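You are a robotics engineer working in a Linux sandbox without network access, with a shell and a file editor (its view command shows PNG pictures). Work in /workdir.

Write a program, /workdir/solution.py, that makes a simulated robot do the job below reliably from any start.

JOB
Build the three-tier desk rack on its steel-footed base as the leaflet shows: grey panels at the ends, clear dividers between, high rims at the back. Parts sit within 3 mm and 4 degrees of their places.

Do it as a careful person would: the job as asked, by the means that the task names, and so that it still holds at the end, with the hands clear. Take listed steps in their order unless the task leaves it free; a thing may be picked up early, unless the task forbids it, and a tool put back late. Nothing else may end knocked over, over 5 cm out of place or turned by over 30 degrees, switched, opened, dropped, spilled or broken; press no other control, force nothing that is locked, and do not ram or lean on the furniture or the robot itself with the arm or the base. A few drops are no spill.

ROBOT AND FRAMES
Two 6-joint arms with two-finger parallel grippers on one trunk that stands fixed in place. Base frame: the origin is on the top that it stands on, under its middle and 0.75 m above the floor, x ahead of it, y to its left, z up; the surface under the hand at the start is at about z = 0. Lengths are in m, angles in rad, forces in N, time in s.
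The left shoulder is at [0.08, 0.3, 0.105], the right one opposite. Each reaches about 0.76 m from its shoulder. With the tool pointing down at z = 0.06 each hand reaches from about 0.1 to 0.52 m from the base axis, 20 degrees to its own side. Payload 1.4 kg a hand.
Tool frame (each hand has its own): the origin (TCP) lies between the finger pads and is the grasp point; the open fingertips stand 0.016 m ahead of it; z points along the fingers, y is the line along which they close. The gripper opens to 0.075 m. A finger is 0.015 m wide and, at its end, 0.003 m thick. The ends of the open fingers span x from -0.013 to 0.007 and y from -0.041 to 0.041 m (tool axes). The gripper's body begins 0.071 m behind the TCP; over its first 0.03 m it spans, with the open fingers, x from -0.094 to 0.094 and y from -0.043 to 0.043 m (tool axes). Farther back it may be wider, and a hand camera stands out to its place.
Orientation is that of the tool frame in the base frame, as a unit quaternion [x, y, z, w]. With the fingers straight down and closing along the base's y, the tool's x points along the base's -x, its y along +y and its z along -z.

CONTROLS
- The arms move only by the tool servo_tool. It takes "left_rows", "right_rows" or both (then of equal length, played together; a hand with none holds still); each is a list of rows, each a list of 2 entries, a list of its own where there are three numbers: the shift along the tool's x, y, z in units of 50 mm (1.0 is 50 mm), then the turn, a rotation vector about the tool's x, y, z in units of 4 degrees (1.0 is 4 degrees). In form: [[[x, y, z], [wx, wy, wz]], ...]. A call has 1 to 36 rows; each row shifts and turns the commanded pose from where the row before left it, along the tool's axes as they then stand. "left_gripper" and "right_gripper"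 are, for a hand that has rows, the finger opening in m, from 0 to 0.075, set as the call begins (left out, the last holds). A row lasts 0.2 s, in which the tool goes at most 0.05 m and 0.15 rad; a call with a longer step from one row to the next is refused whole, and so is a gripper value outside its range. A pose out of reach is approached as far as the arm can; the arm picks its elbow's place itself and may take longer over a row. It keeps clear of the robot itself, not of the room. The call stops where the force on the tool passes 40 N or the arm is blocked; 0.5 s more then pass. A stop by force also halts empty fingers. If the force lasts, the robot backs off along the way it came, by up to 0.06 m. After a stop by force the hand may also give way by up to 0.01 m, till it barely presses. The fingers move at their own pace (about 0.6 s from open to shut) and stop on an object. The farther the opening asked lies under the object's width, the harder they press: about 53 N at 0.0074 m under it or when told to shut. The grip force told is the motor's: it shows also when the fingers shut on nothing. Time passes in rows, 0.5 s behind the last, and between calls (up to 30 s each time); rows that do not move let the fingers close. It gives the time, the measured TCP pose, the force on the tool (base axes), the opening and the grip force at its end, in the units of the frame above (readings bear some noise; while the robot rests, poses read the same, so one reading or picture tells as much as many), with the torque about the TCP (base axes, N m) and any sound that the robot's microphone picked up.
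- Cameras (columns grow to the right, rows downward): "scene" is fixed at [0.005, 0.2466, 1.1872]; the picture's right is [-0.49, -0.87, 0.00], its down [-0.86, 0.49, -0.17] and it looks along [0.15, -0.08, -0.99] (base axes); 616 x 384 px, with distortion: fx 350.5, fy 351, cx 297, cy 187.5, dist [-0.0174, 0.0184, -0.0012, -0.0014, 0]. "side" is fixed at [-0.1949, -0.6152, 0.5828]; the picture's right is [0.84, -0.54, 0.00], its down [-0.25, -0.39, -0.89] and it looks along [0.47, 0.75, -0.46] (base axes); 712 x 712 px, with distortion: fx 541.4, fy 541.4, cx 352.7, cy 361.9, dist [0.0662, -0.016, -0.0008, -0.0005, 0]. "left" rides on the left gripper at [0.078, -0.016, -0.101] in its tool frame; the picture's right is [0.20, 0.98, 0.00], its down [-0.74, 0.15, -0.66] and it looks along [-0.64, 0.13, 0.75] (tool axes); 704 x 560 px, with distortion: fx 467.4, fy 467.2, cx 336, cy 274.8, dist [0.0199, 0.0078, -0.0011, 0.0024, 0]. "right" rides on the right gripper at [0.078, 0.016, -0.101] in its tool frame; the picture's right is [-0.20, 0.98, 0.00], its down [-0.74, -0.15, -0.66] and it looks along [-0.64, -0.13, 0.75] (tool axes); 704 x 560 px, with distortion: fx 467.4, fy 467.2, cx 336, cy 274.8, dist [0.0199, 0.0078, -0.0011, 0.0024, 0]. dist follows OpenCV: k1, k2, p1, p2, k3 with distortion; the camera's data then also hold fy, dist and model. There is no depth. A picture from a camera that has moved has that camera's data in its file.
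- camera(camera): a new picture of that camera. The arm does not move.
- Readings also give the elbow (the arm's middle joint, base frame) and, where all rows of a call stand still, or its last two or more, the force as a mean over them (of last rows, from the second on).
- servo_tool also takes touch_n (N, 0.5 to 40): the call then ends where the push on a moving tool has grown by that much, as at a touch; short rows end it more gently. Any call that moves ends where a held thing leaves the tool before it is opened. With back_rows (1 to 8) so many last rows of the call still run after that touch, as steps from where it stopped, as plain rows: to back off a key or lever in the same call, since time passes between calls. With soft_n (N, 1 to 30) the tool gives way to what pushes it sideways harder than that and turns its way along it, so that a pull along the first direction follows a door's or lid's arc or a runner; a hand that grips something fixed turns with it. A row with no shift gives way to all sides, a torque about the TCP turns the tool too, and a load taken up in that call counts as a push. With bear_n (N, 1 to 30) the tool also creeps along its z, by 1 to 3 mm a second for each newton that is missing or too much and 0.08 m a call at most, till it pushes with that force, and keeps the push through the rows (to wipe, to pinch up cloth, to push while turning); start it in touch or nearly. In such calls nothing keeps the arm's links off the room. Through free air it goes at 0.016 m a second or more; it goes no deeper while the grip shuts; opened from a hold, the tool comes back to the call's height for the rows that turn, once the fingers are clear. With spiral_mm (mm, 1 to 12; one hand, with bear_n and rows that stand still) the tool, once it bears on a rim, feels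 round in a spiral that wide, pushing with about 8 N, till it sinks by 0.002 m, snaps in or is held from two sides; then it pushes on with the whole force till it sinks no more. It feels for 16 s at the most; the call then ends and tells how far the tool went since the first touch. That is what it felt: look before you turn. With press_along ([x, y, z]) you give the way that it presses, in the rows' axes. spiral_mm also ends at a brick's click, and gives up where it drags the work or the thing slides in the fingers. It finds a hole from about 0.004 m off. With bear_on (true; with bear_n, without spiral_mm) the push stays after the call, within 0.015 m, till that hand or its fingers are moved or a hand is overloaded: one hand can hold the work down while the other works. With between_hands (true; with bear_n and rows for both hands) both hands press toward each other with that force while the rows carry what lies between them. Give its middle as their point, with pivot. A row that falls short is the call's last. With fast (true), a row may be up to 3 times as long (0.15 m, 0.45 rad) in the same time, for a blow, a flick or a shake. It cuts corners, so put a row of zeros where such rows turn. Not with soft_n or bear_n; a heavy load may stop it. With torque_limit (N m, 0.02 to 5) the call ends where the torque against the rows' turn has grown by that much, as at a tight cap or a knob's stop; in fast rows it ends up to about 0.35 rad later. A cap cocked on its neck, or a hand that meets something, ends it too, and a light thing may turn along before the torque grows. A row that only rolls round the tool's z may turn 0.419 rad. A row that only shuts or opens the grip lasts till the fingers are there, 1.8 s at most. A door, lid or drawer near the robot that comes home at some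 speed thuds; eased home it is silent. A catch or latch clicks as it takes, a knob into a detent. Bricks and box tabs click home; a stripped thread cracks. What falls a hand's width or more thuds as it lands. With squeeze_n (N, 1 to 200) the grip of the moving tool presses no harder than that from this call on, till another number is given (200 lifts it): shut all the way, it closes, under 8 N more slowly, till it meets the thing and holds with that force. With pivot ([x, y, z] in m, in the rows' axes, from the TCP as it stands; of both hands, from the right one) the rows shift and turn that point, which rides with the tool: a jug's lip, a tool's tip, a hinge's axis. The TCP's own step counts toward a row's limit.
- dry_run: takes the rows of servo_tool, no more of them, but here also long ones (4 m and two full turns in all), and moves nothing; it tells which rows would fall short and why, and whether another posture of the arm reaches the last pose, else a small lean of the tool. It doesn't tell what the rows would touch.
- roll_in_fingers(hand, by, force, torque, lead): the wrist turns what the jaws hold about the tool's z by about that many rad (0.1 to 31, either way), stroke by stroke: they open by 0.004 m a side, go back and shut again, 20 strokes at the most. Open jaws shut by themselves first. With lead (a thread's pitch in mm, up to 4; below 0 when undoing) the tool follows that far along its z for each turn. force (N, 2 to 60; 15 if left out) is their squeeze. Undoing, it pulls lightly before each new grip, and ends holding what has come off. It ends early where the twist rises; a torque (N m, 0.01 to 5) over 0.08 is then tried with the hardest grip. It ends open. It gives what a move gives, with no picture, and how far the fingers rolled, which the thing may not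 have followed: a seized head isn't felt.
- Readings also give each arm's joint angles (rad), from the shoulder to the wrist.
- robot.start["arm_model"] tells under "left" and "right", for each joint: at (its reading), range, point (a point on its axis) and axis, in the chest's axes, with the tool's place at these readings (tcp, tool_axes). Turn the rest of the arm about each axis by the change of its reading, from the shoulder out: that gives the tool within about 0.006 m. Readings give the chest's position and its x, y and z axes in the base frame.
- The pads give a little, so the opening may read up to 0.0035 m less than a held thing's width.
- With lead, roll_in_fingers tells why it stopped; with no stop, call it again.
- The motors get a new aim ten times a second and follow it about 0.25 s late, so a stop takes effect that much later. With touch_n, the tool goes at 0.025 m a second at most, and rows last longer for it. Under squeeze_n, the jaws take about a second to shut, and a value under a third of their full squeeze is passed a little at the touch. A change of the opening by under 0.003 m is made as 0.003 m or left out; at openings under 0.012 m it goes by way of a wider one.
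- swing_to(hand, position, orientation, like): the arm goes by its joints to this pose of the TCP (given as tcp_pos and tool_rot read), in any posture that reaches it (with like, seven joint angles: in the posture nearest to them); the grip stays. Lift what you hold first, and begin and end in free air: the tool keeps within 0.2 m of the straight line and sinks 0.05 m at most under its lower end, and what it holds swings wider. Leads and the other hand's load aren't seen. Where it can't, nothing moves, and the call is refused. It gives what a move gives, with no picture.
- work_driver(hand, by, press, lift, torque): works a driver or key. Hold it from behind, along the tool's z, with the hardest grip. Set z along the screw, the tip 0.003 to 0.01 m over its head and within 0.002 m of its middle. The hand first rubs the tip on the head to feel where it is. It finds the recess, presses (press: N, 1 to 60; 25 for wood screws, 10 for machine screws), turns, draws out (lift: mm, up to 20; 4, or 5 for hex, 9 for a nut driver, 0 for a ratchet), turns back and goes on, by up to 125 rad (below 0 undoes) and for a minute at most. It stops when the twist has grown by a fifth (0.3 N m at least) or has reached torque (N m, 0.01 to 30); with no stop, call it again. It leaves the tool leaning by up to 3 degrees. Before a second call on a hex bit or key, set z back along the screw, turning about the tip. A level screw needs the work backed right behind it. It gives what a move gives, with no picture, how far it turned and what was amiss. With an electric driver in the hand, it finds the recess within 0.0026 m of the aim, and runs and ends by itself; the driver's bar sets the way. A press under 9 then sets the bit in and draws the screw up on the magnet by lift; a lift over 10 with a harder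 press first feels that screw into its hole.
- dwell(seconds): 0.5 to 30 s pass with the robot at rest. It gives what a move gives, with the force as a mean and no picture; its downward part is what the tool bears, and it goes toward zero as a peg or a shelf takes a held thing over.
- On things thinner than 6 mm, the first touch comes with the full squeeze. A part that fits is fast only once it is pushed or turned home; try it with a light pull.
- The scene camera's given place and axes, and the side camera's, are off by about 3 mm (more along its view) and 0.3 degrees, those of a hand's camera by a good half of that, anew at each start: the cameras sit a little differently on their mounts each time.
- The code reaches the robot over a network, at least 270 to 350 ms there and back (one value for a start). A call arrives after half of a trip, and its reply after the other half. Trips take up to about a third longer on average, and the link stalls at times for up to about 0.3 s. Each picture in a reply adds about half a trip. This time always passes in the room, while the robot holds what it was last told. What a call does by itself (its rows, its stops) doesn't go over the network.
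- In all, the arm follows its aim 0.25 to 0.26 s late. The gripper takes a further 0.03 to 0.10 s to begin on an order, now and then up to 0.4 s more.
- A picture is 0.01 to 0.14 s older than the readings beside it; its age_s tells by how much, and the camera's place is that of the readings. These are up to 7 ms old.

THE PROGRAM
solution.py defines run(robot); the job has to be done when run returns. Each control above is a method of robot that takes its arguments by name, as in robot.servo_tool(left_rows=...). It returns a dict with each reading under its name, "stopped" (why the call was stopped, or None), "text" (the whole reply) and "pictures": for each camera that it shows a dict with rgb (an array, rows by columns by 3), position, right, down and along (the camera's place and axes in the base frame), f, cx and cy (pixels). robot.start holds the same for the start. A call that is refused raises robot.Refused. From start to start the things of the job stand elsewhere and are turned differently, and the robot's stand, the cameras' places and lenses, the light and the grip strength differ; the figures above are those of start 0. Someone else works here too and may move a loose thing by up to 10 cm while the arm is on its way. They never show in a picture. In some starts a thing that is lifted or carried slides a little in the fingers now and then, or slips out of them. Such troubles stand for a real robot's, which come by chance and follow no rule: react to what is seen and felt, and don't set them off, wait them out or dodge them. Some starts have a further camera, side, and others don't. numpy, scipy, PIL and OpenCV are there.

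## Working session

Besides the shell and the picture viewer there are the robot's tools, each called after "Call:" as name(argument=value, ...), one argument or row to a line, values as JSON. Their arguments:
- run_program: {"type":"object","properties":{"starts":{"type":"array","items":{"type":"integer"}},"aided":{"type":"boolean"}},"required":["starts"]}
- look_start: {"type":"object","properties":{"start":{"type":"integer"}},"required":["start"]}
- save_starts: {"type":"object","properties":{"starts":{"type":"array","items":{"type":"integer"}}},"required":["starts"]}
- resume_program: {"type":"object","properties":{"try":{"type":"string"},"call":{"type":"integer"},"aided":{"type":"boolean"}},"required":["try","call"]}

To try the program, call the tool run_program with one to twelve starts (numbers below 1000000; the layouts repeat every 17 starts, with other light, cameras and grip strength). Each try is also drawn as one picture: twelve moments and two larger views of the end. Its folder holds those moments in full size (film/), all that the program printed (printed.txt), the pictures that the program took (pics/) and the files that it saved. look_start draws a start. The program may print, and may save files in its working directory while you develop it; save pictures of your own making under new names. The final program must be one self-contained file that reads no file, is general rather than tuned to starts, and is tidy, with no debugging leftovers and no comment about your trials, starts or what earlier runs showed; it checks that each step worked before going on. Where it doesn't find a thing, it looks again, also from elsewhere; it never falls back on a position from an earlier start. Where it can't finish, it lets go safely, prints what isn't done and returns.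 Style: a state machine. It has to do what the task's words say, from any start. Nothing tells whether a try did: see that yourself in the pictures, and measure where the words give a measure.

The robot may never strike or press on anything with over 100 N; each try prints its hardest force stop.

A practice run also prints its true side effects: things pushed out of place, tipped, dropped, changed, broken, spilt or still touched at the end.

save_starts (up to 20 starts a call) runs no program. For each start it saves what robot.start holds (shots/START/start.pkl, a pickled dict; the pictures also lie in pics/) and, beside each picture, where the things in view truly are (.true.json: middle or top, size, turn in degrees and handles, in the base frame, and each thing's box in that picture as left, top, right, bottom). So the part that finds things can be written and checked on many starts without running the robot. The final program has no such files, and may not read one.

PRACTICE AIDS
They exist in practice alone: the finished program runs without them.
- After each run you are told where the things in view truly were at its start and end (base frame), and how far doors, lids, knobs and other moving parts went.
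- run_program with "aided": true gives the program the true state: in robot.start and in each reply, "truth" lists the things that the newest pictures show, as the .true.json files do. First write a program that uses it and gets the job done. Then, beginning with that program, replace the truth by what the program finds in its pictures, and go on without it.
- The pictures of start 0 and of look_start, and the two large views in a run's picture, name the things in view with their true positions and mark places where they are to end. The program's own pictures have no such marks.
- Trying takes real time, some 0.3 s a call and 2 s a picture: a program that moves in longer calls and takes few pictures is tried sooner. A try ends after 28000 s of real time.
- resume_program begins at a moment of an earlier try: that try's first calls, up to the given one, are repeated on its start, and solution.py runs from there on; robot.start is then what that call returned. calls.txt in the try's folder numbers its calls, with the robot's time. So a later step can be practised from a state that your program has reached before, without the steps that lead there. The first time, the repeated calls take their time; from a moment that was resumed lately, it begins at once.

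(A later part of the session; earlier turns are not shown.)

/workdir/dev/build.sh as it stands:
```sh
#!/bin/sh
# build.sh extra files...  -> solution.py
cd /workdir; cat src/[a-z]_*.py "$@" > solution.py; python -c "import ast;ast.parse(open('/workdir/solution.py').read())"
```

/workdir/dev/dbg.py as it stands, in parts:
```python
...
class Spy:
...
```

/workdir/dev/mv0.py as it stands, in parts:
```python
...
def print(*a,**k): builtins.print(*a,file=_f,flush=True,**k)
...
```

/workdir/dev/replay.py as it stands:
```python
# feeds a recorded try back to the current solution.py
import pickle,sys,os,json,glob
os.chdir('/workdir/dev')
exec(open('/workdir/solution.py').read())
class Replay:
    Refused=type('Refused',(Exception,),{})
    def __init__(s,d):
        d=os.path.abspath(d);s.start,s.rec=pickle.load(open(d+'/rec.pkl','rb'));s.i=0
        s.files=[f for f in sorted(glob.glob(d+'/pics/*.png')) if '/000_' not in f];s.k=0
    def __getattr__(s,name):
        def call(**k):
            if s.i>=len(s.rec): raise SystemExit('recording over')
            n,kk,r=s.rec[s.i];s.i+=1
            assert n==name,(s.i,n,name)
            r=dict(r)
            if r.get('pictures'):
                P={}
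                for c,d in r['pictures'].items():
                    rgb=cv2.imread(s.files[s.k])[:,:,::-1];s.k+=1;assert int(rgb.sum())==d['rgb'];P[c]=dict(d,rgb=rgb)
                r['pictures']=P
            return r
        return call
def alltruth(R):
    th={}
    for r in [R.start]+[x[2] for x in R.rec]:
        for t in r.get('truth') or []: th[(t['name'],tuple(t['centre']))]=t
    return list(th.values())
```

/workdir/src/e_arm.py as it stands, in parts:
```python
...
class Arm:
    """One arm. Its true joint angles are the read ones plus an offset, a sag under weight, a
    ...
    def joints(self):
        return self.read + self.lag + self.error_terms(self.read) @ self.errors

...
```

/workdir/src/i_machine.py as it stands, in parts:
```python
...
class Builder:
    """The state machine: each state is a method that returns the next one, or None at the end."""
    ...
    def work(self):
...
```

```bash
cd /workdir; for s in 0 3; do grep "^pre\|^j" runs/011_start$s/log.txt; done; dev/build.sh dev/dbg.py dev/dbg2.py; cd dev; cat > t28.py <<'E'
from replay import *
R=Replay(sys.argv[1]);lim=int(sys.argv[2]);R.rec=R.rec[:lim]
draw=lambda *a:None
out=[]
log=lambda *a:None
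_l=Builder.look
def look(self,name,*w):
    r=_l(self,name,*w);m=self.move
    if m: print('%3d   look %s lag %s  true-read %s'%(R.i,name[0],(m.arm.lag*1000).round()[[0,4]],((m.arm.joints()-m.arm.read)*1000).round(1)),self.now,flush=True)
    return r
Builder.look=look
_t=Arm.take
def take(self,reply,passed=()):
    a=self.read.copy();_t(self,reply,passed);print('%3d %s dread %s'%(R.i,self.side[0],((self.read-a)*1000).round()))
Arm.take=take
Builder(Spy(R)).work()
E
export OMP_NUM_THREADS=1 OPENBLAS_NUM_THREADS=1; (python t28.py ../runs/010_start3 110 > o3.txt 2>&1 &  python t28.py ../runs/010_start14 150 > o14.txt 2>&1; wait); tail -n +36 o3.txt | cut -c1-120; tail -n +56 o14.txt | cut -c1-120
```

```text
pre0 |    1  -16    3  -12    1    6 d   0.3  -1.0  -8.4 |    8   -6   -7    6    3    2 d   0.8  -3.3  -3.0
j0  1 |    2  -16    3  -12    1    6 d   0.6  -1.4  -8.2 |    9   -6   -7    6    3    2 d   0.8  -3.5  -3.0
j0  2 |    3  -16    3  -12    1    6 d   0.9  -1.7  -8.0 |    5   -6   -7    6    3    2 d   0.9  -2.1  -3.0
j0  3 |    4  -16    7  -12    1    6 d   1.3  -2.1  -7.6 |    6   -6   -5    6    3    2 d   0.9  -2.3  -3.0
j0  4 |    5  -16    5  -12    1    6 d   1.4  -2.4  -7.5 |    2   -6   -5    6    3    4 d   0.8  -1.0  -3.0
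j0  5 |    6  -16    5  -12    1    6 d   1.7  -2.7  -7.4 |    4   -6   -5    6    3    2 d   0.6  -1.6  -2.9
j0  6 |    7  -16    5  -12    1    6 d   2.0  -3.1  -7.3 |    4   -6   -5    6    3    2 d   0.6  -1.6  -2.9
j0  7 |    7  -16    7  -12    1    6 d   2.3  -3.4  -7.2 |    5   -6   -5    4    3    4 d   0.6  -1.7  -2.8
j0  8 |    6  -16    7  -12    1    6 d   1.9  -2.7  -6.9 |    2   -6   -5    4    3    4 d   0.8  -1.1  -2.6
j0  9 |    7  -16    9  -12    1    6 d   1.9  -2.7  -6.8 |    3   -6   -5    0    3    4 d  -0.3  -1.3  -2.8
j0 10 |    8  -16    9  -12    1    6 d   2.3  -3.1  -6.6 |    3   -6   -5    0    3    2 d  -0.2  -1.2  -2.7
pre2 |    0  -14  -12   -2    1    4 d   0.0  -0.3 -11.7 |   -4   -4    2    0    3    4 d   1.3   0.9  -0.6
j2  1 |    1  -14   -7   -4    1    4 d   0.4  -0.2 -10.6 |   -2   -4    2    0    3    2 d   1.4   0.1  -0.3
j2  2 |    1  -14   -5   -4    1    4 d   0.6  -0.1  -9.8 |   -2   -4    4    0    3    2 d   1.7   0.1   0.2
j2  3 |    1  -14   -3   -4    1    4 d   1.0   0.2  -9.1 |   -2   -4    6    0    3    2 d   1.9   0.2   0.6
j2  4 |    1  -14   -3   -4    1    6 d   1.0   0.3  -8.6 |   -2   -4    6    0    3    2 d   2.2   0.3   1.2
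j2  5 |    1  -14   -1   -4    1    6 d   1.2   0.4  -7.7 |   -2   -4    3    0    3    2 d   1.6   0.0  -0.0
j2  6 |    1  -14    3   -4    1    6 d   1.4   0.6  -6.8 |   -2   -4    5    0    3    2 d   2.0   0.2   0.6
j2  7 |    1  -13    2   -2    1    4 d   1.6   0.5  -6.2 |   -2   -4    7    0    3    2 d   2.2   0.1   1.1
j2  8 |    0  -13    5   -2    1    4 d   1.5   1.1  -5.5 |   -2   -4    4    0    3    2 d   1.5   0.0   0.1
j2  9 |    1  -14    9   -4    1    4 d   1.9   1.0  -4.3 |   -2   -4    6    0    3    2 d   1.9   0.3   0.6
j2 10 |    0  -14   11   -4    1    4 d   2.0   1.3  -3.6 |   -2   -4    3    0    3    2 d   1.5   0.3   0.2
pre5 |    0  -13    7   -4    1   14 d   1.3   1.0  -4.8 |   -1   -4  -16    0    3   11 d  -2.1   0.6  -5.8
j5  1 |    0  -13    7   -4    1   17 d   1.2   1.0  -4.8 |   -2   -4  -16    0    3   14 d  -2.1   0.7  -5.8
j5  2 |    1  -14    2   -5    1   10 d   0.5   0.6  -6.9 |   -2   -4  -16    0    3   17 d  -2.0   1.0  -5.6
j5  3 |    1  -14   -7   -4    1   11 d   0.5  -0.1 -10.1 |   -2   -4  -14    0    3   11 d  -1.8   0.5  -5.1
j5  4 |    0  -13  -11   -2    1   13 d   0.1   0.2 -10.3 |   -2   -4  -14    0    3   14 d  -1.8   0.6  -5.0
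j5  5 |    1  -13   -9   -2    1   14 d   0.4   0.1  -9.2 |   -2   -4  -12    0    3   17 d  -1.8   0.8  -4.9
j5  6 |    1  -13   -7   -2    1   15 d   0.6  -0.0  -8.9 |   -1   -4  -12    0    3   10 d  -1.7   0.2  -4.7
j5  7 |    1  -13   -7    0    1    9 d   0.9  -0.5  -8.8 |   -1   -4  -12    0    3   11 d  -1.8   0.2  -4.7
j5  8 |    1  -13   -5   -2    1   11 d   0.9  -0.4  -8.4 |   -1   -4  -12    0    3   14 d  -1.8   0.4  -4.6
j5  9 |    0  -13   -5   -2    1   14 d  -0.1   1.0  -8.5 |   -1   -4  -12    0    3   12 d  -1.7   0.4  -4.5
j5 10 |    0  -13   -5   -2    1   17 d   0.2   0.6  -8.4 |   -2   -4  -12    0    3   13 d  -1.7   0.5  -4.4
pre0 |    7    5   -5   -5   -7   -1 d  -0.6  -2.5  -0.8 |    3   -9   -2   -1    1   -3 d   0.3  -1.4  -2.8
j0  1 |    6    5   -5   -5   -6   -1 d  -0.3  -2.9  -0.7 |    4   -9   -2   -1    1   -3 d   0.2  -1.7  -2.8
j0  2 |    7    5   -5   -5   -6   -1 d   0.0  -3.2  -0.7 |    5   -9   -2   -1    1   -3 d   0.2  -1.8  -2.7
j0  3 |    8    5   -5   -5   -7   -1 d   0.1  -3.5  -0.7 |    4   -9    0   -1   -1   -3 d   0.2  -1.6  -2.8
j0  4 |    9    5   -5   -5   -6   -1 d   0.4  -3.9  -0.7 |    5   -9    0   -1   -1   -3 d   0.2  -1.9  -2.7
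j0  5 |   10    5   -5   -5   -6   -1 d   0.6  -4.3  -0.6 |    6   -9    0   -1   -1   -3 d   0.2  -1.9  -2.7
j0  6 |    9    5   -5   -5   -6   -1 d   0.4  -4.1  -0.4 |    7   -9    0   -1   -1   -3 d   0.2  -2.2  -2.7
j0  7 |    8    5   -5   -5   -6   -1 d   0.3  -4.0  -0.4 |    8   -9    0   -1   -1   -3 d   0.2  -2.4  -2.6
j0  8 |    9    5   -7   -5   -6   -1 d   0.5  -3.9  -0.4 |    9   -9    0   -1   -1   -3 d   0.2  -2.6  -2.6
j0  9 |    9    5   -7   -4   -6   -1 d   0.2  -3.8  -0.4 |   10   -9    0   -1   -1   -5 d   0.1  -2.9  -2.6
j0 10 |    8    5   -5   -5   -6   -1 d  -0.0  -3.4  -0.6 |    9   -9    0   -1   -1   -5 d   0.2  -3.0  -2.5
pre2 |    1    5   -5   -4   -6   -1 d  -1.6  -0.5   0.5 |    1   -7    2   -1   -1   -3 d   0.8  -0.4  -1.6
j2  1 |    1    3    0   -5   -6   -1 d  -1.3  -0.5   1.2 |    3   -7    4   -1   -1   -5 d   0.9  -1.0  -1.2
j2  2 |    1    3    0   -4   -6   -1 d  -1.0  -0.5   1.9 |    1   -7    6   -1   -1   -3 d   1.4  -0.5  -0.6
j2  3 |    1    3    2   -4   -6   -1 d  -0.9  -0.4   2.5 |    1   -7    8   -1   -1   -3 d   1.8  -0.5   0.0
j2  4 |    1    5   -3   -4   -6   -1 d  -1.4  -0.3   0.7 |   -1   -7   10   -1   -1   -3 d   2.0  -0.4   0.7
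j2  5 |    1    3    1   -4   -6   -1 d  -1.1  -0.3   1.4 |   -1   -7   10   -1   -1   -3 d   2.2  -0.4   0.9
j2  6 |    1    3    3   -4   -6   -1 d  -1.0  -0.2   2.1 |    1   -7    5   -1   -1   -3 d   1.5  -0.5  -0.3
j2  7 |    1    5    3   -4   -6   -1 d  -0.8  -0.0   2.8 |   -1   -7    7   -1   -1   -3 d   1.5  -0.4  -0.1
j2  8 |    1    5    0   -4   -6   -1 d  -1.1  -0.3   1.4 |    1   -7    7   -1   -1   -3 d   1.8  -0.7   0.4
j2  9 |    1    5    2   -4   -6   -1 d  -0.8  -0.4   2.1 |    3   -7    6   -1   -1   -5 d   1.6  -0.9   0.0
j2 10 |    1    5    4   -4   -6   -1 d  -0.6  -0.3   2.8 |    3   -7    8   -1   -1   -3 d   1.9  -1.0   0.5
pre5 |    1    3    2   -5   -6   13 d  -1.4  -0.1   1.0 |    1   -6  -12   -1    1   14 d  -1.5   0.5  -5.3
j5  1 |    1    5   -2   -4   -7   12 d  -1.5  -0.1   1.2 |    1   -6  -12   -1   -1   10 d  -1.4   0.4  -5.2
j5  2 |    1    5   -2   -4   -7   15 d  -1.6  -0.0   1.2 |    1   -6  -12   -1   -1   10 d  -1.4   0.3  -5.2
j5  3 |    1    5   -2   -4   -6   11 d  -1.4  -0.1   1.1 |    1   -6  -12   -1   -1   13 d  -1.6   0.2  -5.3
j5  4 |    1    5   -2   -4   -6   13 d  -1.5  -0.1   1.0 |    1   -6  -10   -1   -1   14 d  -1.6   0.3  -5.3
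j5  5 |    1    5   -2   -4   -6   16 d  -1.6  -0.0   1.0 |    1   -6  -10   -1   -1    9 d  -1.6   0.2  -5.2
j5  6 |    1    3   -2   -4   -6   12 d  -1.6   0.1   1.0 |    3   -6  -10   -1   -1   10 d  -1.5  -0.0  -5.0
j5  7 |    1    3   -2   -4   -6   13 d  -1.6   0.2   1.0 |    3   -6  -10   -1   -1   13 d  -1.6   0.0  -4.9
j5  8 |    1    3   -2   -4   -6   16 d  -1.7   0.3   1.0 |   -1   -6  -10   -1    1    9 d  -1.5   0.4  -4.9
j5  9 |    0    3   -2   -4   -6   14 d  -2.0   0.6   1.0 |   -1   -6  -10   -1    1   12 d  -1.5   0.5  -4.8
j5 10 |    1    3    0   -4   -6   15 d  -1.4   0.5   0.9 |   -1   -6  -10   -1    1   15 d  -1.5   0.6  -4.7
   #19 t52 l n3 at [0.2598 0.2071 0.0889] miss [ -1.2   0.2  -1.6 |  0.15  0.68  0.15] dq [ 1  8  1  3 -3  1] F [-1.3, -
 20 l dread [ 0. -9.  5. -9.  4. -5.]
   #20 t54 l n1 at [0.2607 0.207  0.0893] miss [ -0.2   0.1  -1.1 | -0.17  0.02 -0.15] dq [ 1 -1  6 -5 -3 -4] F [2.8, -2
   #21 fit left  shelf0     x1 score 0.00 sup    0/   0 d [  0.0   0.0  -0.0 |  0.00 -0.00 -0.00] 0.0s
   #21 fit left  shelf1     x1 score 0.00 sup    0/   0 d [  0.0   0.0  -0.0 |  0.00 -0.00 -0.00] 0.0s
   #21 fit left  leaflet    x1 score 0.00 sup    0/   0 d [ -0.0   0.0   0.0 | -0.00  0.00  0.00] 0.0s
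   #21 fit left  holder     x7 score 0.64 sup   70/ 107 d [  0.4   1.6   0.3 |  0.39 -0.01  0.82] 0.7s
   #21 fit left  base       x1 score 0.71 sup  621/ 856 d [  0.7   0.8   0.3 |  0.22 -0.12 -0.26] 0.4s
   #21 fit left  base       x1 score 0.72 sup  621/ 856 d [  0.6   0.8   0.3 |  0.22 -0.11 -0.27] 0.7s
   -> rel [  0.4   0.1 -34.5 |  0.01  0.03 -0.08] doubt [1.5 1.6 2. ]
      true ([0.295, 0.242, 0.029], 136.0, 0, 'est', array([0.295 , 0.242 , 0.0287]))
 21   look l lag [-5. -2.]  true-read [ -4.1   6.6   7.2 -42.9 -31.7  39.3] approach
 22 l dread [ -8.   7.  35. -41.   2.  -4.]
   #22 t57 l n2 at [0.2608 0.2078 0.0789] miss [ -0.0   0.8   0.3 |  0.10  0.00 -0.14] dq [ 1 -1  0  2  2 -4] F [0.3, 0.
   #23 fit left  shelf0     x1 score 0.00 sup    0/   0 d [ -0.0  -0.0   0.0 | -0.00  0.00  0.00] 0.0s
   #23 fit left  shelf1     x1 score 0.00 sup    0/   0 d [ -0.0   0.0   0.0 | -0.00 -0.00  0.00] 0.0s
   #23 fit left  leaflet    x1 score 0.00 sup    0/   0 d [  0.0   0.0  -0.0 | -0.00  0.00 -0.00] 0.0s
   #23 fit left  holder     x7 score 0.66 sup   64/  87 d [ -1.3   0.9  -0.3 |  0.13  0.09  0.12] 0.7s
   #23 fit left  base       x1 score 0.71 sup  617/ 855 d [  0.9  -0.6   0.1 |  0.14 -0.06  0.09] 0.4s
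   #23 fit left  base       x1 score 0.72 sup  617/ 855 d [  0.9  -0.6   0.1 |  0.14 -0.05  0.09] 0.7s
   -> rel [  0.2  -0.2 -24.1 | -0.17  0.01  0.17] doubt [1.5 1.6 2. ]
      true ([0.295, 0.242, 0.029], 136.0, 0, 'est', array([0.295 , 0.242 , 0.0287]))
 23   look l lag [ 6. -2.]  true-read [  3.3   6.9   4.7 -42.4 -30.1  40.3] approach
 24 l dread [  19.   26.   74. -100.   -9.   -1.]
   #24 t61 l n3 at [0.2613 0.2074 0.054 ] miss [  0.4   0.5  -0.6 | -0.13  0.05  0.16] dq [ 4  1  1 -3 -2 -2] F [1.0, -1
== grasp  #24 t61 real 25
 25 l dread [  0.   0.   0.   0. -10.  -9.]
== carry  #25 t63 real 25
 26 l dread [   7.  -32. -239.  276.   -2.   -5.]
   #26 t67 l n12 at [0.2629 0.2065 0.1214] miss [  1.9   0.3  -2.3 |  0.04  0.33  0.12] dq [ 6 11 -1 -4 -2 -4] F [-0.1, 
   #27 fit left  shelf0     x1 score 0.00 sup    0/   0 d [  0.0   0.0  -0.0 |  0.00  0.00  0.00] 0.0s
   #27 fit left  shelf1     x1 score 0.00 sup    0/   0 d [ -0.0   0.0   0.0 |  0.00 -0.00  0.00] 0.0s
   #27 fit left  leaflet    x1 score 0.00 sup    0/   0 d [  0.0   0.0   0.0 |  0.00 -0.00  0.00] 0.0s
   #27 fit left  holder     x7 score 0.69 sup  212/ 304 d [ -0.3  -2.3  -0.5 | -0.02  0.05 -0.58] 0.9s
   #27 fit left  base       x1 score 0.68 sup  425/ 615 d [ -0.5   0.2  -0.2 |  0.38  0.26  0.01] 0.4s
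   #27 fit left  base       x1 score 0.68 sup  425/ 615 d [ -0.5   0.2  -0.2 |  0.39  0.27  0.01] 0.5s
   -> off [ 24.3 -37.4  67.9 |  1.19  0.29 -10.48] doubt  in hand [  0.3   0.0  -0.8 |  0.36 -0.02 -0.01]
      true ([0.297, 0.241, 0.096], 136.0, 1, 'est', array([0.2966, 0.2416, 0.0965]))
 27   look l lag [-4. -0.]  true-read [ -2.9   6.3   3.9 -43.6 -29.8  41.4] carry
 28 l dread [-142.  122. -136.    8.   19.  311.]
   #28 t71 l n4 at [0.2684 0.1532 0.1237] miss [ -0.6  -2.4  -0.0 | -0.45 -0.25 -0.29] dq [-6 -4  4 -7 -4  1] F [-3.6, 2
== seat  #28 t71 real 27
   #29 fit left  shelf0     x1 score 0.00 sup    0/   0 d [  0.0  -0.0   0.0 | -0.00  0.00  0.00] 0.0s
   #29 fit left  shelf1     x1 score 0.00 sup    0/   0 d [ -0.0   0.0   0.0 | -0.00  0.00 -0.00] 0.0s
   #29 fit left  leaflet    x1 score 0.82 sup   27/  33 d [  0.3   3.4   4.4 |  0.30 -0.15  0.06] 0.3s
   #29 fit left  holder     x7 score 0.75 sup  308/ 393 d [ -1.5  -0.8  -1.4 | -0.27  0.05 -0.02] 0.4s
   #29 fit left  base       x1 score 0.68 sup  424/ 614 d [ -0.1   0.0  -0.0 |  0.04 -0.01 -0.00] 0.2s
   #29 fit left  base       x1 score 0.68 sup  423/ 614 d [ -0.0   0.0   0.0 |  0.01 -0.06  0.05] 0.3s
   -> off [ -0.6   3.7  69.0 |  0.20  0.14 -0.38] doubt  in hand [  0.3   0.0  -0.8 |  0.39 -0.02 -0.01]
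      true ([0.295, 0.192, 0.098], 146.0, 0, 'est', array([0.2944, 0.1932, 0.0976]))
 29   look l lag [ 7. -2.]  true-read [  5.5   8.5   4.1 -42.9 -32.6  40.2] seat
 30 l dread [  24.   31.  199. -241.    6.    0.]
   #30 t75 l n6 at [0.2725 0.1544 0.0641] miss [  3.4  -1.2   0.4 | -0.30 -0.79  0.23] dq [  2  -1  -3 -10   3   2] F [-
 31 l dread [-21.   3.   2.   8.  -6.  -1.]
   #31 t76 l n1 at [0.2691 0.1541 0.0633] miss [  0.1  -1.5  -0.4 | -0.01 -0.11 -0.22] dq [-5  2 -1 -3  1  1] F [0.6, 0.
 32 l dread [ 18.   9.  26. -42.  -5.   0.]
   #32 t79 l n5 at [0.2707 0.1534 0.0541] miss [  1.6  -2.2   5.4 | -0.46 -0.28  0.01] dq [ -1  -5 -18  14  -4   1] F [0
== release  #32 t79 real 28
 33 l dread [ 0.  2.  0. -3. -3.  0.]
   #33 t80 l n1 at [0.2705 0.1531 0.0537] miss [  0.2  -0.8  -0.6 | -0.17  0.05 -0.00] dq [ 0  2  0 -3 -3  0] F [-0.8, -
 34 l dread [ 0.  2.  2. -2. -2.  0.]
 35 l dread [   7.  -34. -233.  279.   -7.   -4.]
   #35 t85 l n12 at [0.2695 0.1539 0.121 ] miss [ -0.7   1.0  -1.7 |  0.05  0.77  0.18] dq [ 5  6  1  4 -7 -3] F [-1.2, 
== check  #35 t85 real 28
   #36 fit left  shelf0     x1 score 0.00 sup    0/   0 d [  0.0   0.0   0.0 |  0.00 -0.00  0.00] 0.0s
   #36 fit left  shelf1     x1 score 0.00 sup    0/   0 d [ -0.0  -0.0   0.0 | -0.00 -0.00 -0.00] 0.0s
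   #36 fit left  leaflet    x1 score 0.82 sup   27/  27 d [  0.3   0.2   0.3 |  0.03  0.19 -0.20] 0.3s
   #36 fit left  holder     x7 score 0.75 sup  234/ 308 d [  2.1  -3.0   1.2 | -0.23 -0.41 -0.36] 0.4s
   #36 fit left  base       x1 score 0.79 sup  668/ 805 d [  1.4  -1.4  -0.0 | -0.05 -0.70  0.74] 0.4s
   #36 fit left  base       x1 score 0.79 sup  667/ 805 d [  1.4  -1.4  -0.0 | -0.06 -0.70  0.75] 0.8s
   #36 fit left  base       x1 score 0.80 sup  668/ 834 d [  0.0  -0.1  -0.0 |  0.00 -0.02  0.02] 0.1s
   #36 fit left  base       x1 score 0.80 sup  668/ 834 d [  0.0  -0.1  -0.0 | -0.00 -0.02  0.02] 0.8s
   -> off [ -2.3   0.2   0.0 |  0.19 -0.15  0.64] doubt  in hand 
      true ([0.299, 0.196, 0.029], 147.0, 0, 'est', array([0.2978, 0.1952, 0.0286]))
 36   look l lag [-5. -1.]  true-read [ -2.8   9.7   3.9 -42.8 -28.3  41.9] check
== choose  #36 t85 real 31
#### move panel5 by right lean 30 grip [-0.    -0.017  0.026] q 0.22 to [0.402 0.127 0.069] -33 on base
== approach  #36 t85 real 31
 37 r dread [  -2.  217.  417. -336. -499. 1183.]
   #37 t92 r n7 at [ 0.2747 -0.185   0.1506] miss [ -1.4   0.4  -0.4 | -0.01  0.21 -0.08] dq [ 4  0  0  4 -1 -6] F [-1.3
   #38 fit right base       x1 score 0.00 sup    0/   0 d [ -0.0   0.0  -0.0 |  0.00 -0.00  0.00] 0.0s
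   #38 fit right shelf0     x1 score 0.00 sup    0/   0 d [  0.0   0.0   0.0 | -0.00 -0.00 -0.00] 0.0s
   #38 fit right shelf1     x1 score 0.00 sup    0/   0 d [  0.0  -0.0   0.0 |  0.00 -0.00 -0.00] 0.0s
   #38 fit right leaflet    x1 score 0.87 sup   54/  56 d [ -0.9   1.7   3.2 |  0.31 -0.06  0.01] 0.5s
   #38 fit right holder     x7 score 0.62 sup  285/ 439 d [  2.6   1.0   0.4 | -0.63 -0.39 -0.45] 0.7s
   #38 fit right panel5     x1 score 0.55 sup   76/ 132 d [  0.0   0.6  -0.5 | -0.23 -0.22 -0.01] 0.1s
   #38 fit right panel5     x1 score 0.55 sup   76/ 132 d [  0.1   0.7  -0.8 | -0.42 -0.17 -0.03] 0.2s
   -> rel [-30.1   0.7 -59.8 | -0.60 -0.12 -0.13] doubt [1.7 2.2 1.8]
      true ([0.293, -0.185, 0.055], -90.0, 0, 'est', array([ 0.2932, -0.1854,  0.055 ]))
< truncated lines 156-1017 >
...| -0.00  0.00  0.00] 0.0s
   #124 fit right holder     x6 score 0.00 sup    0/   0 d [ -0.0  -0.0  -0.0 | -0.00 -0.00  0.00] 0.0s
   #124 fit right base       x1 score 0.83 sup  625/ 741 d [ -0.3  -0.1   0.1 |  0.01 -0.05 -0.05] 0.5s
   #124 fit right panel0     x1 score 0.83 sup   77/  87 d [  0.2  -0.5   0.4 | -0.02 -0.41 -0.07] 0.1s
   -> off [  2.8   0.4  20.0 |  0.02 -0.46 -0.49] doubt [0.6 0.6 0.6] in hand [  1.1  -0.1   0.9 | -0.01  0.01  0.31]
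      true (array([ 3.8,  0.1, 20.6]), 'yaw', np.float64(0.0), 'tilt', 1)
124   look r lag [7. 2.]  true-read [-0.4  2.5  8.3 10.9 10.7 67.5] align
   #125 fit left  shelf0     x1 score 0.00 sup    0/   0 d [  0.0  -0.0   0.0 |  0.00  0.00  0.00] 0.0s
   #125 fit left  shelf1     x1 score 0.82 sup  166/ 196 d [ -0.1  -0.2   0.1 |  0.07 -0.05 -0.02] 0.0s
   #125 fit left  leaflet    x1 score 0.43 sup   11/  19 d [  0.3   0.0   0.5 | -0.06 -0.05  0.03] 0.0s
   #125 fit left  holder     x6 score 0.80 sup  214/ 260 d [ -1.4  -0.2   0.6 | -0.06  0.13  0.05] 0.1s
   #125 fit left  base       x1 score 0.74 sup  264/ 348 d [  0.2  -0.1  -0.1 |  0.04  0.05  0.02] 0.1s
   #125 fit left  base       x1 score 0.74 sup  263/ 348 d [  0.2  -0.0  -0.1 |  0.05  0.05  0.04] 1.1s
   #125 fit left  panel0     x1 score 0.76 sup  150/ 189 d [  1.2   0.4  -0.0 | -0.01 -0.04  0.05] 0.0s
   #125 fit left  panel0     x1 score 0.76 sup  150/ 189 d [  1.1   0.4   0.0 | -0.02 -0.16  0.02] 0.2s
   -> off [  3.0   0.6  20.1 |  0.02 -0.49 -0.46] doubt [0.5 0.4 0.4] in hand [  1.0  -0.1   0.9 |  0.03 -0.01  0.29]
      true (array([ 3.8,  0.1, 20.6]), 'yaw', np.float64(0.0), 'tilt', 1)
125   look l lag [7. 2.]  true-read [-0.9  2.   8.6 10.8 11.3 68.2] align
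== seat  #125 t230 real 82
126 r dread [ 15. -24.  56. -56.  -1.  15.]
   #126 t237 r n9 at [ 0.3194 -0.0078  0.1105] miss [  0.1  -2.5  19.6 |  0.26 -1.04  0.50] dq [  0 -26 -41  49  -8  12]
   #127 fit right shelf0     x1 score 0.00 sup    0/   0 d [  0.0  -0.0   0.0 | -0.00 -0.00  0.00] 0.0s
   #127 fit right shelf1     x1 score 0.85 sup  572/ 650 d [  0.8   1.5  -1.3 | -0.22  0.17 -0.26] 0.8s
   #127 fit right leaflet    x1 score 0.00 sup    0/   0 d [ -0.0   0.0   0.0 | -0.00 -0.00 -0.00] 0.0s
   #127 fit right holder     x6 score 0.00 sup    0/   0 d [ -0.0  -0.0   0.0 | -0.00  0.00  0.00] 0.0s
   #127 fit right base       x1 score 0.85 sup  616/ 715 d [ -0.3  -0.1  -0.6 | -0.04  0.09 -0.06] 0.4s
   #127 fit right panel0     x1 score 0.85 sup   81/  87 d [ -0.1  -1.2   0.1 | -0.59 -0.01  0.08] 0.1s
   -> off [  2.1  -1.3  15.9 |  0.76 -0.12  0.99] doubt [0.5 1.3 1.4] in hand [  1.7  -0.1   0.5 |  0.01  0.58  0.23]
      true (array([ 2.6, -0.7, 16.6]), 'yaw', np.float64(2.0), 'tilt', 1)
127   look r lag [-7.  2.]  true-read [-9.9  0.7  7.3 12.9  8.5 70.3] seat
   #128 fit left  shelf0     x1 score 0.00 sup    0/   0 d [ -0.0   0.0   0.0 | -0.00  0.00  0.00] 0.0s
   #128 fit left  shelf1     x1 score 0.82 sup  166/ 196 d [ -0.1  -0.2   0.1 |  0.06 -0.03 -0.04] 0.0s
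   #128 fit left  leaflet    x1 score 0.44 sup   12/  22 d [  0.6  -0.0   0.5 |  0.04 -0.01  0.05] 0.0s
   #128 fit left  holder     x6 score 0.81 sup  214/ 260 d [ -1.3  -0.2   0.5 | -0.06  0.12  0.05] 0.1s
   #128 fit left  base       x1 score 0.71 sup  220/ 305 d [  0.2  -0.1  -0.2 |  0.02  0.03  0.01] 0.0s
   #128 fit left  base       x1 score 0.71 sup  219/ 305 d [  0.2  -0.1  -0.2 |  0.03  0.03  0.02] 1.1s
   #128 fit left  panel0     x1 score 0.78 sup  121/ 155 d [  0.7   1.1  -0.1 |  0.33  0.01  0.08] 0.2s
   #128 fit left  panel0     x1 score 0.78 sup  121/ 155 d [  0.6   1.1  -0.1 |  0.31  0.23  0.13] 0.2s
   -> off [  2.2  -0.5  16.0 |  1.09 -0.14  1.05] doubt [0.4 0.5 0.5] in hand [  1.2  -0.1   0.7 |  0.02  0.23  0.17]
      true (array([ 1.4, -1.5, 15.6]), 'yaw', np.float64(2.0), 'tilt', 1)
128   look l lag [-7.  2.]  true-read [-10.4   0.6   7.4  12.6   9.1  70.9] seat
== carry  #128 t237 real 85
129 r dread [   1.   41. -338.  291.    8.    2.]
   #129 t244 r n12 at [ 0.3191 -0.0053  0.1815] miss [  0.0   2.4  -0.1 |  0.44  0.08  0.02] dq [ 1  3 -3 -4  5 -3] F [-
   #130 fit right base       x1 score 0.83 sup  417/ 486 d [  2.3   0.9  -0.4 |  0.02 -0.24 -0.28] 0.6s
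   #130 fit right shelf0     x1 score 0.00 sup    0/   0 d [ -0.0   0.0   0.0 |  0.00  0.00 -0.00] 0.0s
   #130 fit right shelf1     x1 score 0.88 sup  528/ 599 d [ -0.2  -0.4   0.6 | -0.05  0.09  0.03] 0.1s
   #130 fit right leaflet    x1 score 0.00 sup    0/   0 d [ -0.0   0.0  -0.0 |  0.00  0.00 -0.00] 0.0s
   #130 fit right holder     x6 score 0.00 sup    0/   0 d [ -0.0  -0.0   0.0 | -0.00 -0.00 -0.00] 0.0s
   #130 fit right panel0     x1 score 0.68 sup   64/  88 d [ -0.1  -0.1   0.0 | -0.04 -0.21 -0.07] 0.0s
   #130 fit right panel0     x1 score 0.70 sup   66/  88 d [ -0.0  -0.5  -0.9 | -0.86 -0.12 -0.16] 0.1s
   -> off [ -1.7  -1.8  86.2 |  1.06  0.36  1.25] doubt [0.5 0.6 0.6] in hand [  1.2  -0.1   0.7 |  0.14  0.25  0.17]
      true (array([-0.8, -2. , 85.6]), 'yaw', np.float64(2.0), 'tilt', 1)
130   look r lag [-7. -0.]  true-read [-7.9  1.9  7.7 11.5 11.3 67.1] carry
131 r dread [ 12. -12.  87. -44. -11. -33.]
   #131 t247 r n3 at [ 0.3115 -0.006   0.1631] miss [  1.7   1.4  -2.7 | -0.52 -0.06 -0.11] dq [ 2 14 -8  1 -7 -2] F [3.
== align  #131 t247 real 86
   #132 fit right shelf0     x1 score 0.00 sup    0/   0 d [ -0.0  -0.0   0.0 |  0.00 -0.00 -0.00] 0.0s
   #132 fit right shelf1     x1 score 0.88 sup  557/ 624 d [ -0.2   1.6   1.6 |  0.10  0.26 -0.18] 0.7s
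   #132 fit right leaflet    x1 score 0.00 sup    0/   0 d [  0.0   0.0   0.0 |  0.00  0.00 -0.00] 0.0s
   #132 fit right holder     x6 score 0.00 sup    0/   0 d [  0.0   0.0   0.0 |  0.00  0.00  0.00] 0.0s
   #132 fit right base       x1 score 0.84 sup  596/ 707 d [  0.3  -0.3   0.0 | -0.08 -0.05 -0.09] 0.1s
   #132 fit right panel0     x1 score 0.74 sup   69/  88 d [ -0.1  -0.3   0.0 | -0.12 -0.05 -0.04] 0.0s
   #132 fit right panel0     x1 score 0.75 sup   70/  88 d [ -0.1  -0.7  -0.4 | -0.64  0.03 -0.09] 0.1s
   -> off [ -0.9  -9.6  66.4 | -0.22 -0.74  0.21] doubt [0.5 0.9 0.9] in hand [  1.3  -0.1   0.7 |  0.17  0.37  0.19]
      true (array([-0.3, -9.3, 66.6]), 'yaw', np.float64(1.0), 'tilt', 1)
132   look r lag [-7.  2.]  true-read [-7.4  3.5  8.6 11.9 12.5 68.8] align
   #133 fit left  shelf0     x1 score 0.00 sup    0/   0 d [  0.0   0.0   0.0 | -0.00 -0.00  0.00] 0.0s
   #133 fit left  shelf1     x1 score 0.82 sup  167/ 196 d [ -0.0  -0.2   0.2 |  0.07 -0.04 -0.04] 0.0s
   #133 fit left  leaflet    x1 score 0.64 sup   14/  17 d [  0.9  -0.2   0.6 |  0.15  0.07  0.08] 0.0s
   #133 fit left  holder     x6 score 0.80 sup  213/ 259 d [ -1.3  -0.3   0.6 | -0.07  0.12  0.06] 0.1s
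   #133 fit left  base       x1 score 0.86 sup  483/ 555 d [  0.1  -0.2   0.1 |  0.05  0.05  0.02] 0.1s
   #133 fit left  panel0     x1 score 0.82 sup  187/ 223 d [  0.3   0.4  -0.1 |  0.28 -0.02  0.05] 0.0s
   -> off [ -0.9  -9.3  66.4 |  0.03 -0.76  0.24] doubt [0.4 0.4 0.4] in hand [  1.2  -0.1   0.7 |  0.18  0.12  0.15]
      true (array([-0.3, -9.3, 66.6]), 'yaw', np.float64(1.0), 'tilt', 1)
133   look l lag [-7.  2.]  true-read [-7.5  3.4  8.6 11.8 12.5 69. ] align
134 r dread [ -38.    0.  129. -134.   21.   11.]
   #134 t252 r n4 at [ 0.3195 -0.0067  0.13  ] miss [  0.0  -1.4  -1.8 | -0.07  0.35 -0.43] dq [-4  1  6  0  3 -4] F [0.
135 r dread [19.  0. -2. -2. -7.  5.]
   #135 t254 r n1 at [ 0.3192 -0.0054  0.1306] miss [ -0.2  -0.1  -1.1 | -0.12  0.04  0.05] dq [ 1  1  3 -2 -1  0] F [-2
136 r dread [ 0.  0. -8.  4. -3.  0.]
   #136 t255 r n1 at [ 0.3201 -0.0051  0.1328] miss [  0.6   0.2   1.0 | -0.05 -0.23 -0.00] dq [ 1  1 -5  2 -4  0] F [-2
137 r dread [ 0.  2.  0.  0. 10.  0.]
   #137 t256 r n1 at [ 0.3193 -0.0043  0.132 ] miss [ -0.1   0.9   0.3 |  0.10  0.11  0.09] dq [ 1  3 -5  2  3  0] F [1.
   #138 fit right shelf0     x1 score 0.00 sup    0/   0 d [ -0.0   0.0   0.0 | -0.00 -0.00 -0.00] 0.0s
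   #138 fit right shelf1     x1 score 0.88 sup  623/ 698 d [  1.2   1.1  -0.7 | -0.10  0.00 -0.12] 0.9s
   #138 fit right leaflet    x1 score 0.00 sup    0/   0 d [  0.0  -0.0   0.0 | -0.00 -0.00  0.00] 0.0s
   #138 fit right holder     x6 score 0.00 sup    0/   0 d [ -0.0   0.0   0.0 |  0.00 -0.00 -0.00] 0.0s
   #138 fit right base       x1 score 0.81 sup  566/ 697 d [  0.2   0.2  -0.0 | -0.03 -0.06 -0.03] 0.4s
   #138 fit right panel0     x1 score 0.79 sup   73/  88 d [ -0.1  -0.2   0.2 | -0.01  0.04  0.01] 0.0s
   #138 fit right panel0     x1 score 0.80 sup   75/  88 d [ -0.2  -1.0   0.0 | -0.56  0.17 -0.04] 0.1s
   -> off [ -2.3  -0.9  36.8 |  0.04  0.28  0.39] doubt [0.4 0.5 0.5] in hand [  1.3  -0.1   0.6 |  0.15  0.13  0.15]
      true (array([-1.5, -0.8, 36.6]), 'yaw', np.float64(1.0), 'tilt', 0)
138   look r lag [-7. -2.]  true-read [-7.3  2.6  7.9 11.6  8.8 67.1] align
   #139 fit left  shelf0     x1 score 0.00 sup    0/   0 d [ -0.0   0.0   0.0 | -0.00  0.00  0.00] 0.0s
   #139 fit left  shelf1     x1 score 0.82 sup  165/ 195 d [ -0.0  -0.3   0.2 |  0.06 -0.04 -0.03] 0.0s
   #139 fit left  leaflet    x1 score 0.59 sup   25/  38 d [  0.5  -0.2   0.3 | -0.07 -0.01  0.05] 0.0s
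   #139 fit left  holder     x6 score 0.80 sup  213/ 259 d [ -1.2  -0.3   0.4 | -0.08  0.12  0.05] 0.1s
   #139 fit left  base       x1 score 0.74 sup  282/ 374 d [  0.2  -0.2  -0.1 |  0.05  0.01  0.01] 0.1s
   #139 fit left  base       x1 score 0.74 sup  282/ 374 d [  0.2  -0.2  -0.1 |  0.05  0.01  0.02] 1.0s
   #139 fit left  panel0     x1 score 0.76 sup  162/ 207 d [  0.6   0.3  -0.4 |  0.02  0.03  0.04] 0.0s
   #139 fit left  panel0     x1 score 0.77 sup  162/ 207 d [  0.7   0.3  -0.4 |  0.04  0.06  0.10] 0.2s
   -> off [ -2.3  -0.8  36.7 |  0.04  0.29  0.41] doubt [0.4 0.4 0.4] in hand [  1.2  -0.1   0.8 |  0.14  0.12  0.14]
      true (array([-1.7, -1.8, 36.6]), 'yaw', np.float64(1.0), 'tilt', 0)
139   look l lag [-7. -2.]  true-read [-7.6  2.3  8.5 11.   9.1 67.5] align
140 r dread [-20.  -5.  77. -59.  -6.  -2.]
   #140 t261 r n2 at [ 0.3185 -0.0082  0.1142] miss [ -0.9  -2.9  -2.3 | -0.33  0.42 -0.14] dq [-4 -2 11  0  2  1] F [3.
141 r dread [ 21.   0. -18.   0.  -2.  -3.]
   #141 t262 r n1 at [ 0.3195 -0.0033  0.1193] miss [  0.1   2.0   2.8 |  0.43 -0.30  0.04] dq [ 3 -2 -7  0  0 -2] F [-2
142 r dread [-13.   0.   4.   0.   4.   3.]
   #142 t263 r n1 at [ 0.319  -0.0042  0.1181] miss [ -0.5   1.1   1.7 |  0.22 -0.15  0.19] dq [ 2 -2 -3  0  1  1] F [-1
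143 r dread [-3.  2.  2.  0.  2.  2.]
   #143 t265 r n1 at [ 0.3191 -0.0049  0.1168] miss [ -0.4   0.4   0.3 |  0.08  0.07  0.21] dq [ 0  0 -1  0  3  3] F [-1
   #144 fit right shelf0     x1 score 0.00 sup    0/   0 d [ -0.0   0.0   0.0 | -0.00  0.00  0.00] 0.0s
   #144 fit right shelf1     x1 score 0.88 sup  592/ 675 d [ -1.3  -1.4  -0.6 |  0.04 -0.04  0.26] 0.8s
   #144 fit right leaflet    x1 score 0.00 sup    0/   0 d [  0.0   0.0   0.0 | -0.00 -0.00 -0.00] 0.0s
   #144 fit right holder     x6 score 0.00 sup    0/   0 d [  0.0   0.0  -0.0 | -0.00 -0.00  0.00] 0.0s
   #144 fit right base       x1 score 0.83 sup  600/ 719 d [ -0.2  -0.2   0.3 |  0.04 -0.08 -0.07] 0.4s
   #144 fit right panel0     x1 score 0.83 sup   75/  85 d [ -0.1  -0.3   0.2 | -0.00  0.08 -0.02] 0.0s
   -> off [  0.4   0.3  21.8 |  0.04  0.26  0.04] doubt [0.4 0.5 0.5] in hand [  1.2  -0.1   0.7 |  0.12  0.13  0.15]
      true (array([ 0.6, -0.3, 21.6]), 'yaw', np.float64(1.0), 'tilt', 0)
144   look r lag [ 6. -1.]  true-read [ 0.1  1.6  8.4 11.4 10.3 66.2] align
   #145 fit left  shelf0     x1 score 0.00 sup    0/   0 d [  0.0   0.0  -0.0 | -0.00 -0.00  0.00] 0.0s
   #145 fit left  shelf1     x1 score 0.82 sup  166/ 196 d [ -0.0  -0.2   0.1 |  0.06 -0.04 -0.04] 0.0s
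   #145 fit left  leaflet    x1 score 0.39 sup    9/  19 d [  0.2  -0.0   0.2 | -0.04 -0.02  0.02] 0.0s
   #145 fit left  holder     x6 score 0.80 sup  213/ 259 d [ -1.3  -0.2   0.4 | -0.07  0.11  0.06] 0.1s
   #145 fit left  base       x1 score 0.73 sup  258/ 345 d [  0.2  -0.1  -0.2 |  0.02  0.04  0.01] 0.1s
   #145 fit left  base       x1 score 0.73 sup  257/ 345 d [  0.2  -0.1  -0.2 |  0.02  0.04  0.02] 1.0s
   #145 fit left  panel0     x1 score 0.75 sup  149/ 193 d [  0.5   0.0   0.0 | -0.13 -0.04 -0.05] 0.0s
   #145 fit left  panel0     x1 score 0.78 sup  153/ 193 d [  1.1   0.6  -0.3 |  0.00 -0.15 -0.07] 0.2s
   -> off [  0.5   0.2  21.9 | -0.03  0.26  0.01] doubt [0.4 0.3 0.4] in hand [  1.2  -0.1   0.7 |  0.14  0.18  0.18]
      true (array([ 1.6, -0.5, 21.6]), 'yaw', np.float64(1.0), 'tilt', 0)
145   look l lag [ 6. -1.]  true-read [-0.2  1.5  8.  12.  10.8 66.5] align
== seat  #145 t265 real 95
146 r dread [ 13. -26.  65. -53. -18.  -3.]
   #146 t271 r n9 at [ 0.319  -0.0088  0.1103] miss [ -0.6  -3.5  19.6 |  0.39 -1.05 -0.20] dq [ -1 -32 -34  48 -10   0]
   #147 fit right shelf0     x1 score 0.00 sup    0/   0 d [  0.0  -0.0   0.0 | -0.00 -0.00  0.00] 0.0s
   #147 fit right shelf1     x1 score 0.86 sup  561/ 640 d [  0.1   0.9  -1.2 | -0.17  0.12 -0.14] 0.9s
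   #147 fit right leaflet    x1 score 0.00 sup    0/   0 d [  0.0   0.0   0.0 | -0.00  0.00  0.00] 0.0s
   #147 fit right holder     x6 score 0.00 sup    0/   0 d [  0.0   0.0   0.0 | -0.00 -0.00 -0.00] 0.0s
   #147 fit right base       x1 score 0.84 sup  613/ 724 d [ -0.5  -0.2  -0.4 | -0.01  0.05 -0.12] 0.4s
   #147 fit right panel0     x1 score 0.85 sup   79/  85 d [ -0.2  -0.8   0.3 | -0.28  0.09  0.04] 0.0s
   -> off [  3.2  -1.3  16.2 |  1.12  0.18  0.06] doubt [0.4 1.2 1.3] in hand [  1.6  -0.1   0.3 |  0.06  0.46  0.17]
      true (array([ 3.6, -0.9, 16.6]), 'yaw', np.float64(1.0), 'tilt', 1)
147   look r lag [-5.  2.]  true-read [-8.9 -0.2  7.3 13.7 11.2 69.1] seat
   #148 fit left  shelf0     x1 score 0.00 sup    0/   0 d [  0.0   0.0   0.0 | -0.00 -0.00 -0.00] 0.0s
   #148 fit left  shelf1     x1 score 0.82 sup  165/ 197 d [ -0.1  -0.2   0.1 |  0.07 -0.05 -0.03] 0.0s
   #148 fit left  leaflet    x1 score 0.50 sup   16/  26 d [ -0.2   0.2   0.2 |  0.04 -0.04 -0.02] 0.0s
   #148 fit left  holder     x6 score 0.81 sup  214/ 259 d [ -1.3  -0.1   0.4 | -0.07  0.12  0.06] 0.1s
   #148 fit left  base       x1 score 0.70 sup  218/ 303 d [  0.2  -0.1  -0.2 |  0.03  0.04  0.01] 0.0s
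   #148 fit left  base       x1 score 0.71 sup  219/ 303 d [  0.2  -0.0  -0.2 |  0.04  0.04  0.03] 1.1s
   #148 fit left  panel0     x1 score 0.77 sup  124/ 156 d [  0.8   1.1  -0.3 |  0.08  0.07  0.05] 0.2s
   #148 fit left  panel0     x1 score 0.78 sup  123/ 156 d [  0.8   1.1  -0.3 |  0.04  0.28  0.11] 0.2s
   -> off [  3.3  -0.5  16.1 |  1.21  0.21  0.09] doubt [0.4 0.4 0.5] in hand [  1.2  -0.1   0.6 |  0.05  0.35  0.15]
      true (array([ 3.6, -0.9, 16.6]), 'yaw', np.float64(1.0), 'tilt', 1)
148   look l lag [-5.  2.]  true-read [-9.7 -0.3  7.3 13.5 12.1 69.9] seat
== release  #148 t271 real 98
149 r dread [-1. -1. -2.  3.  1. -0.]
   #149 t275 r n1 at [ 0.3191 -0.009   0.1122] miss [ -0.2  -0.2   0.6 | -0.02  0.03 -0.03] dq [ 0 -1 -1  3  0 -1] F [0.
150 r dread [ 3.  0. 12. -6. -5. -5.]
recording over
```

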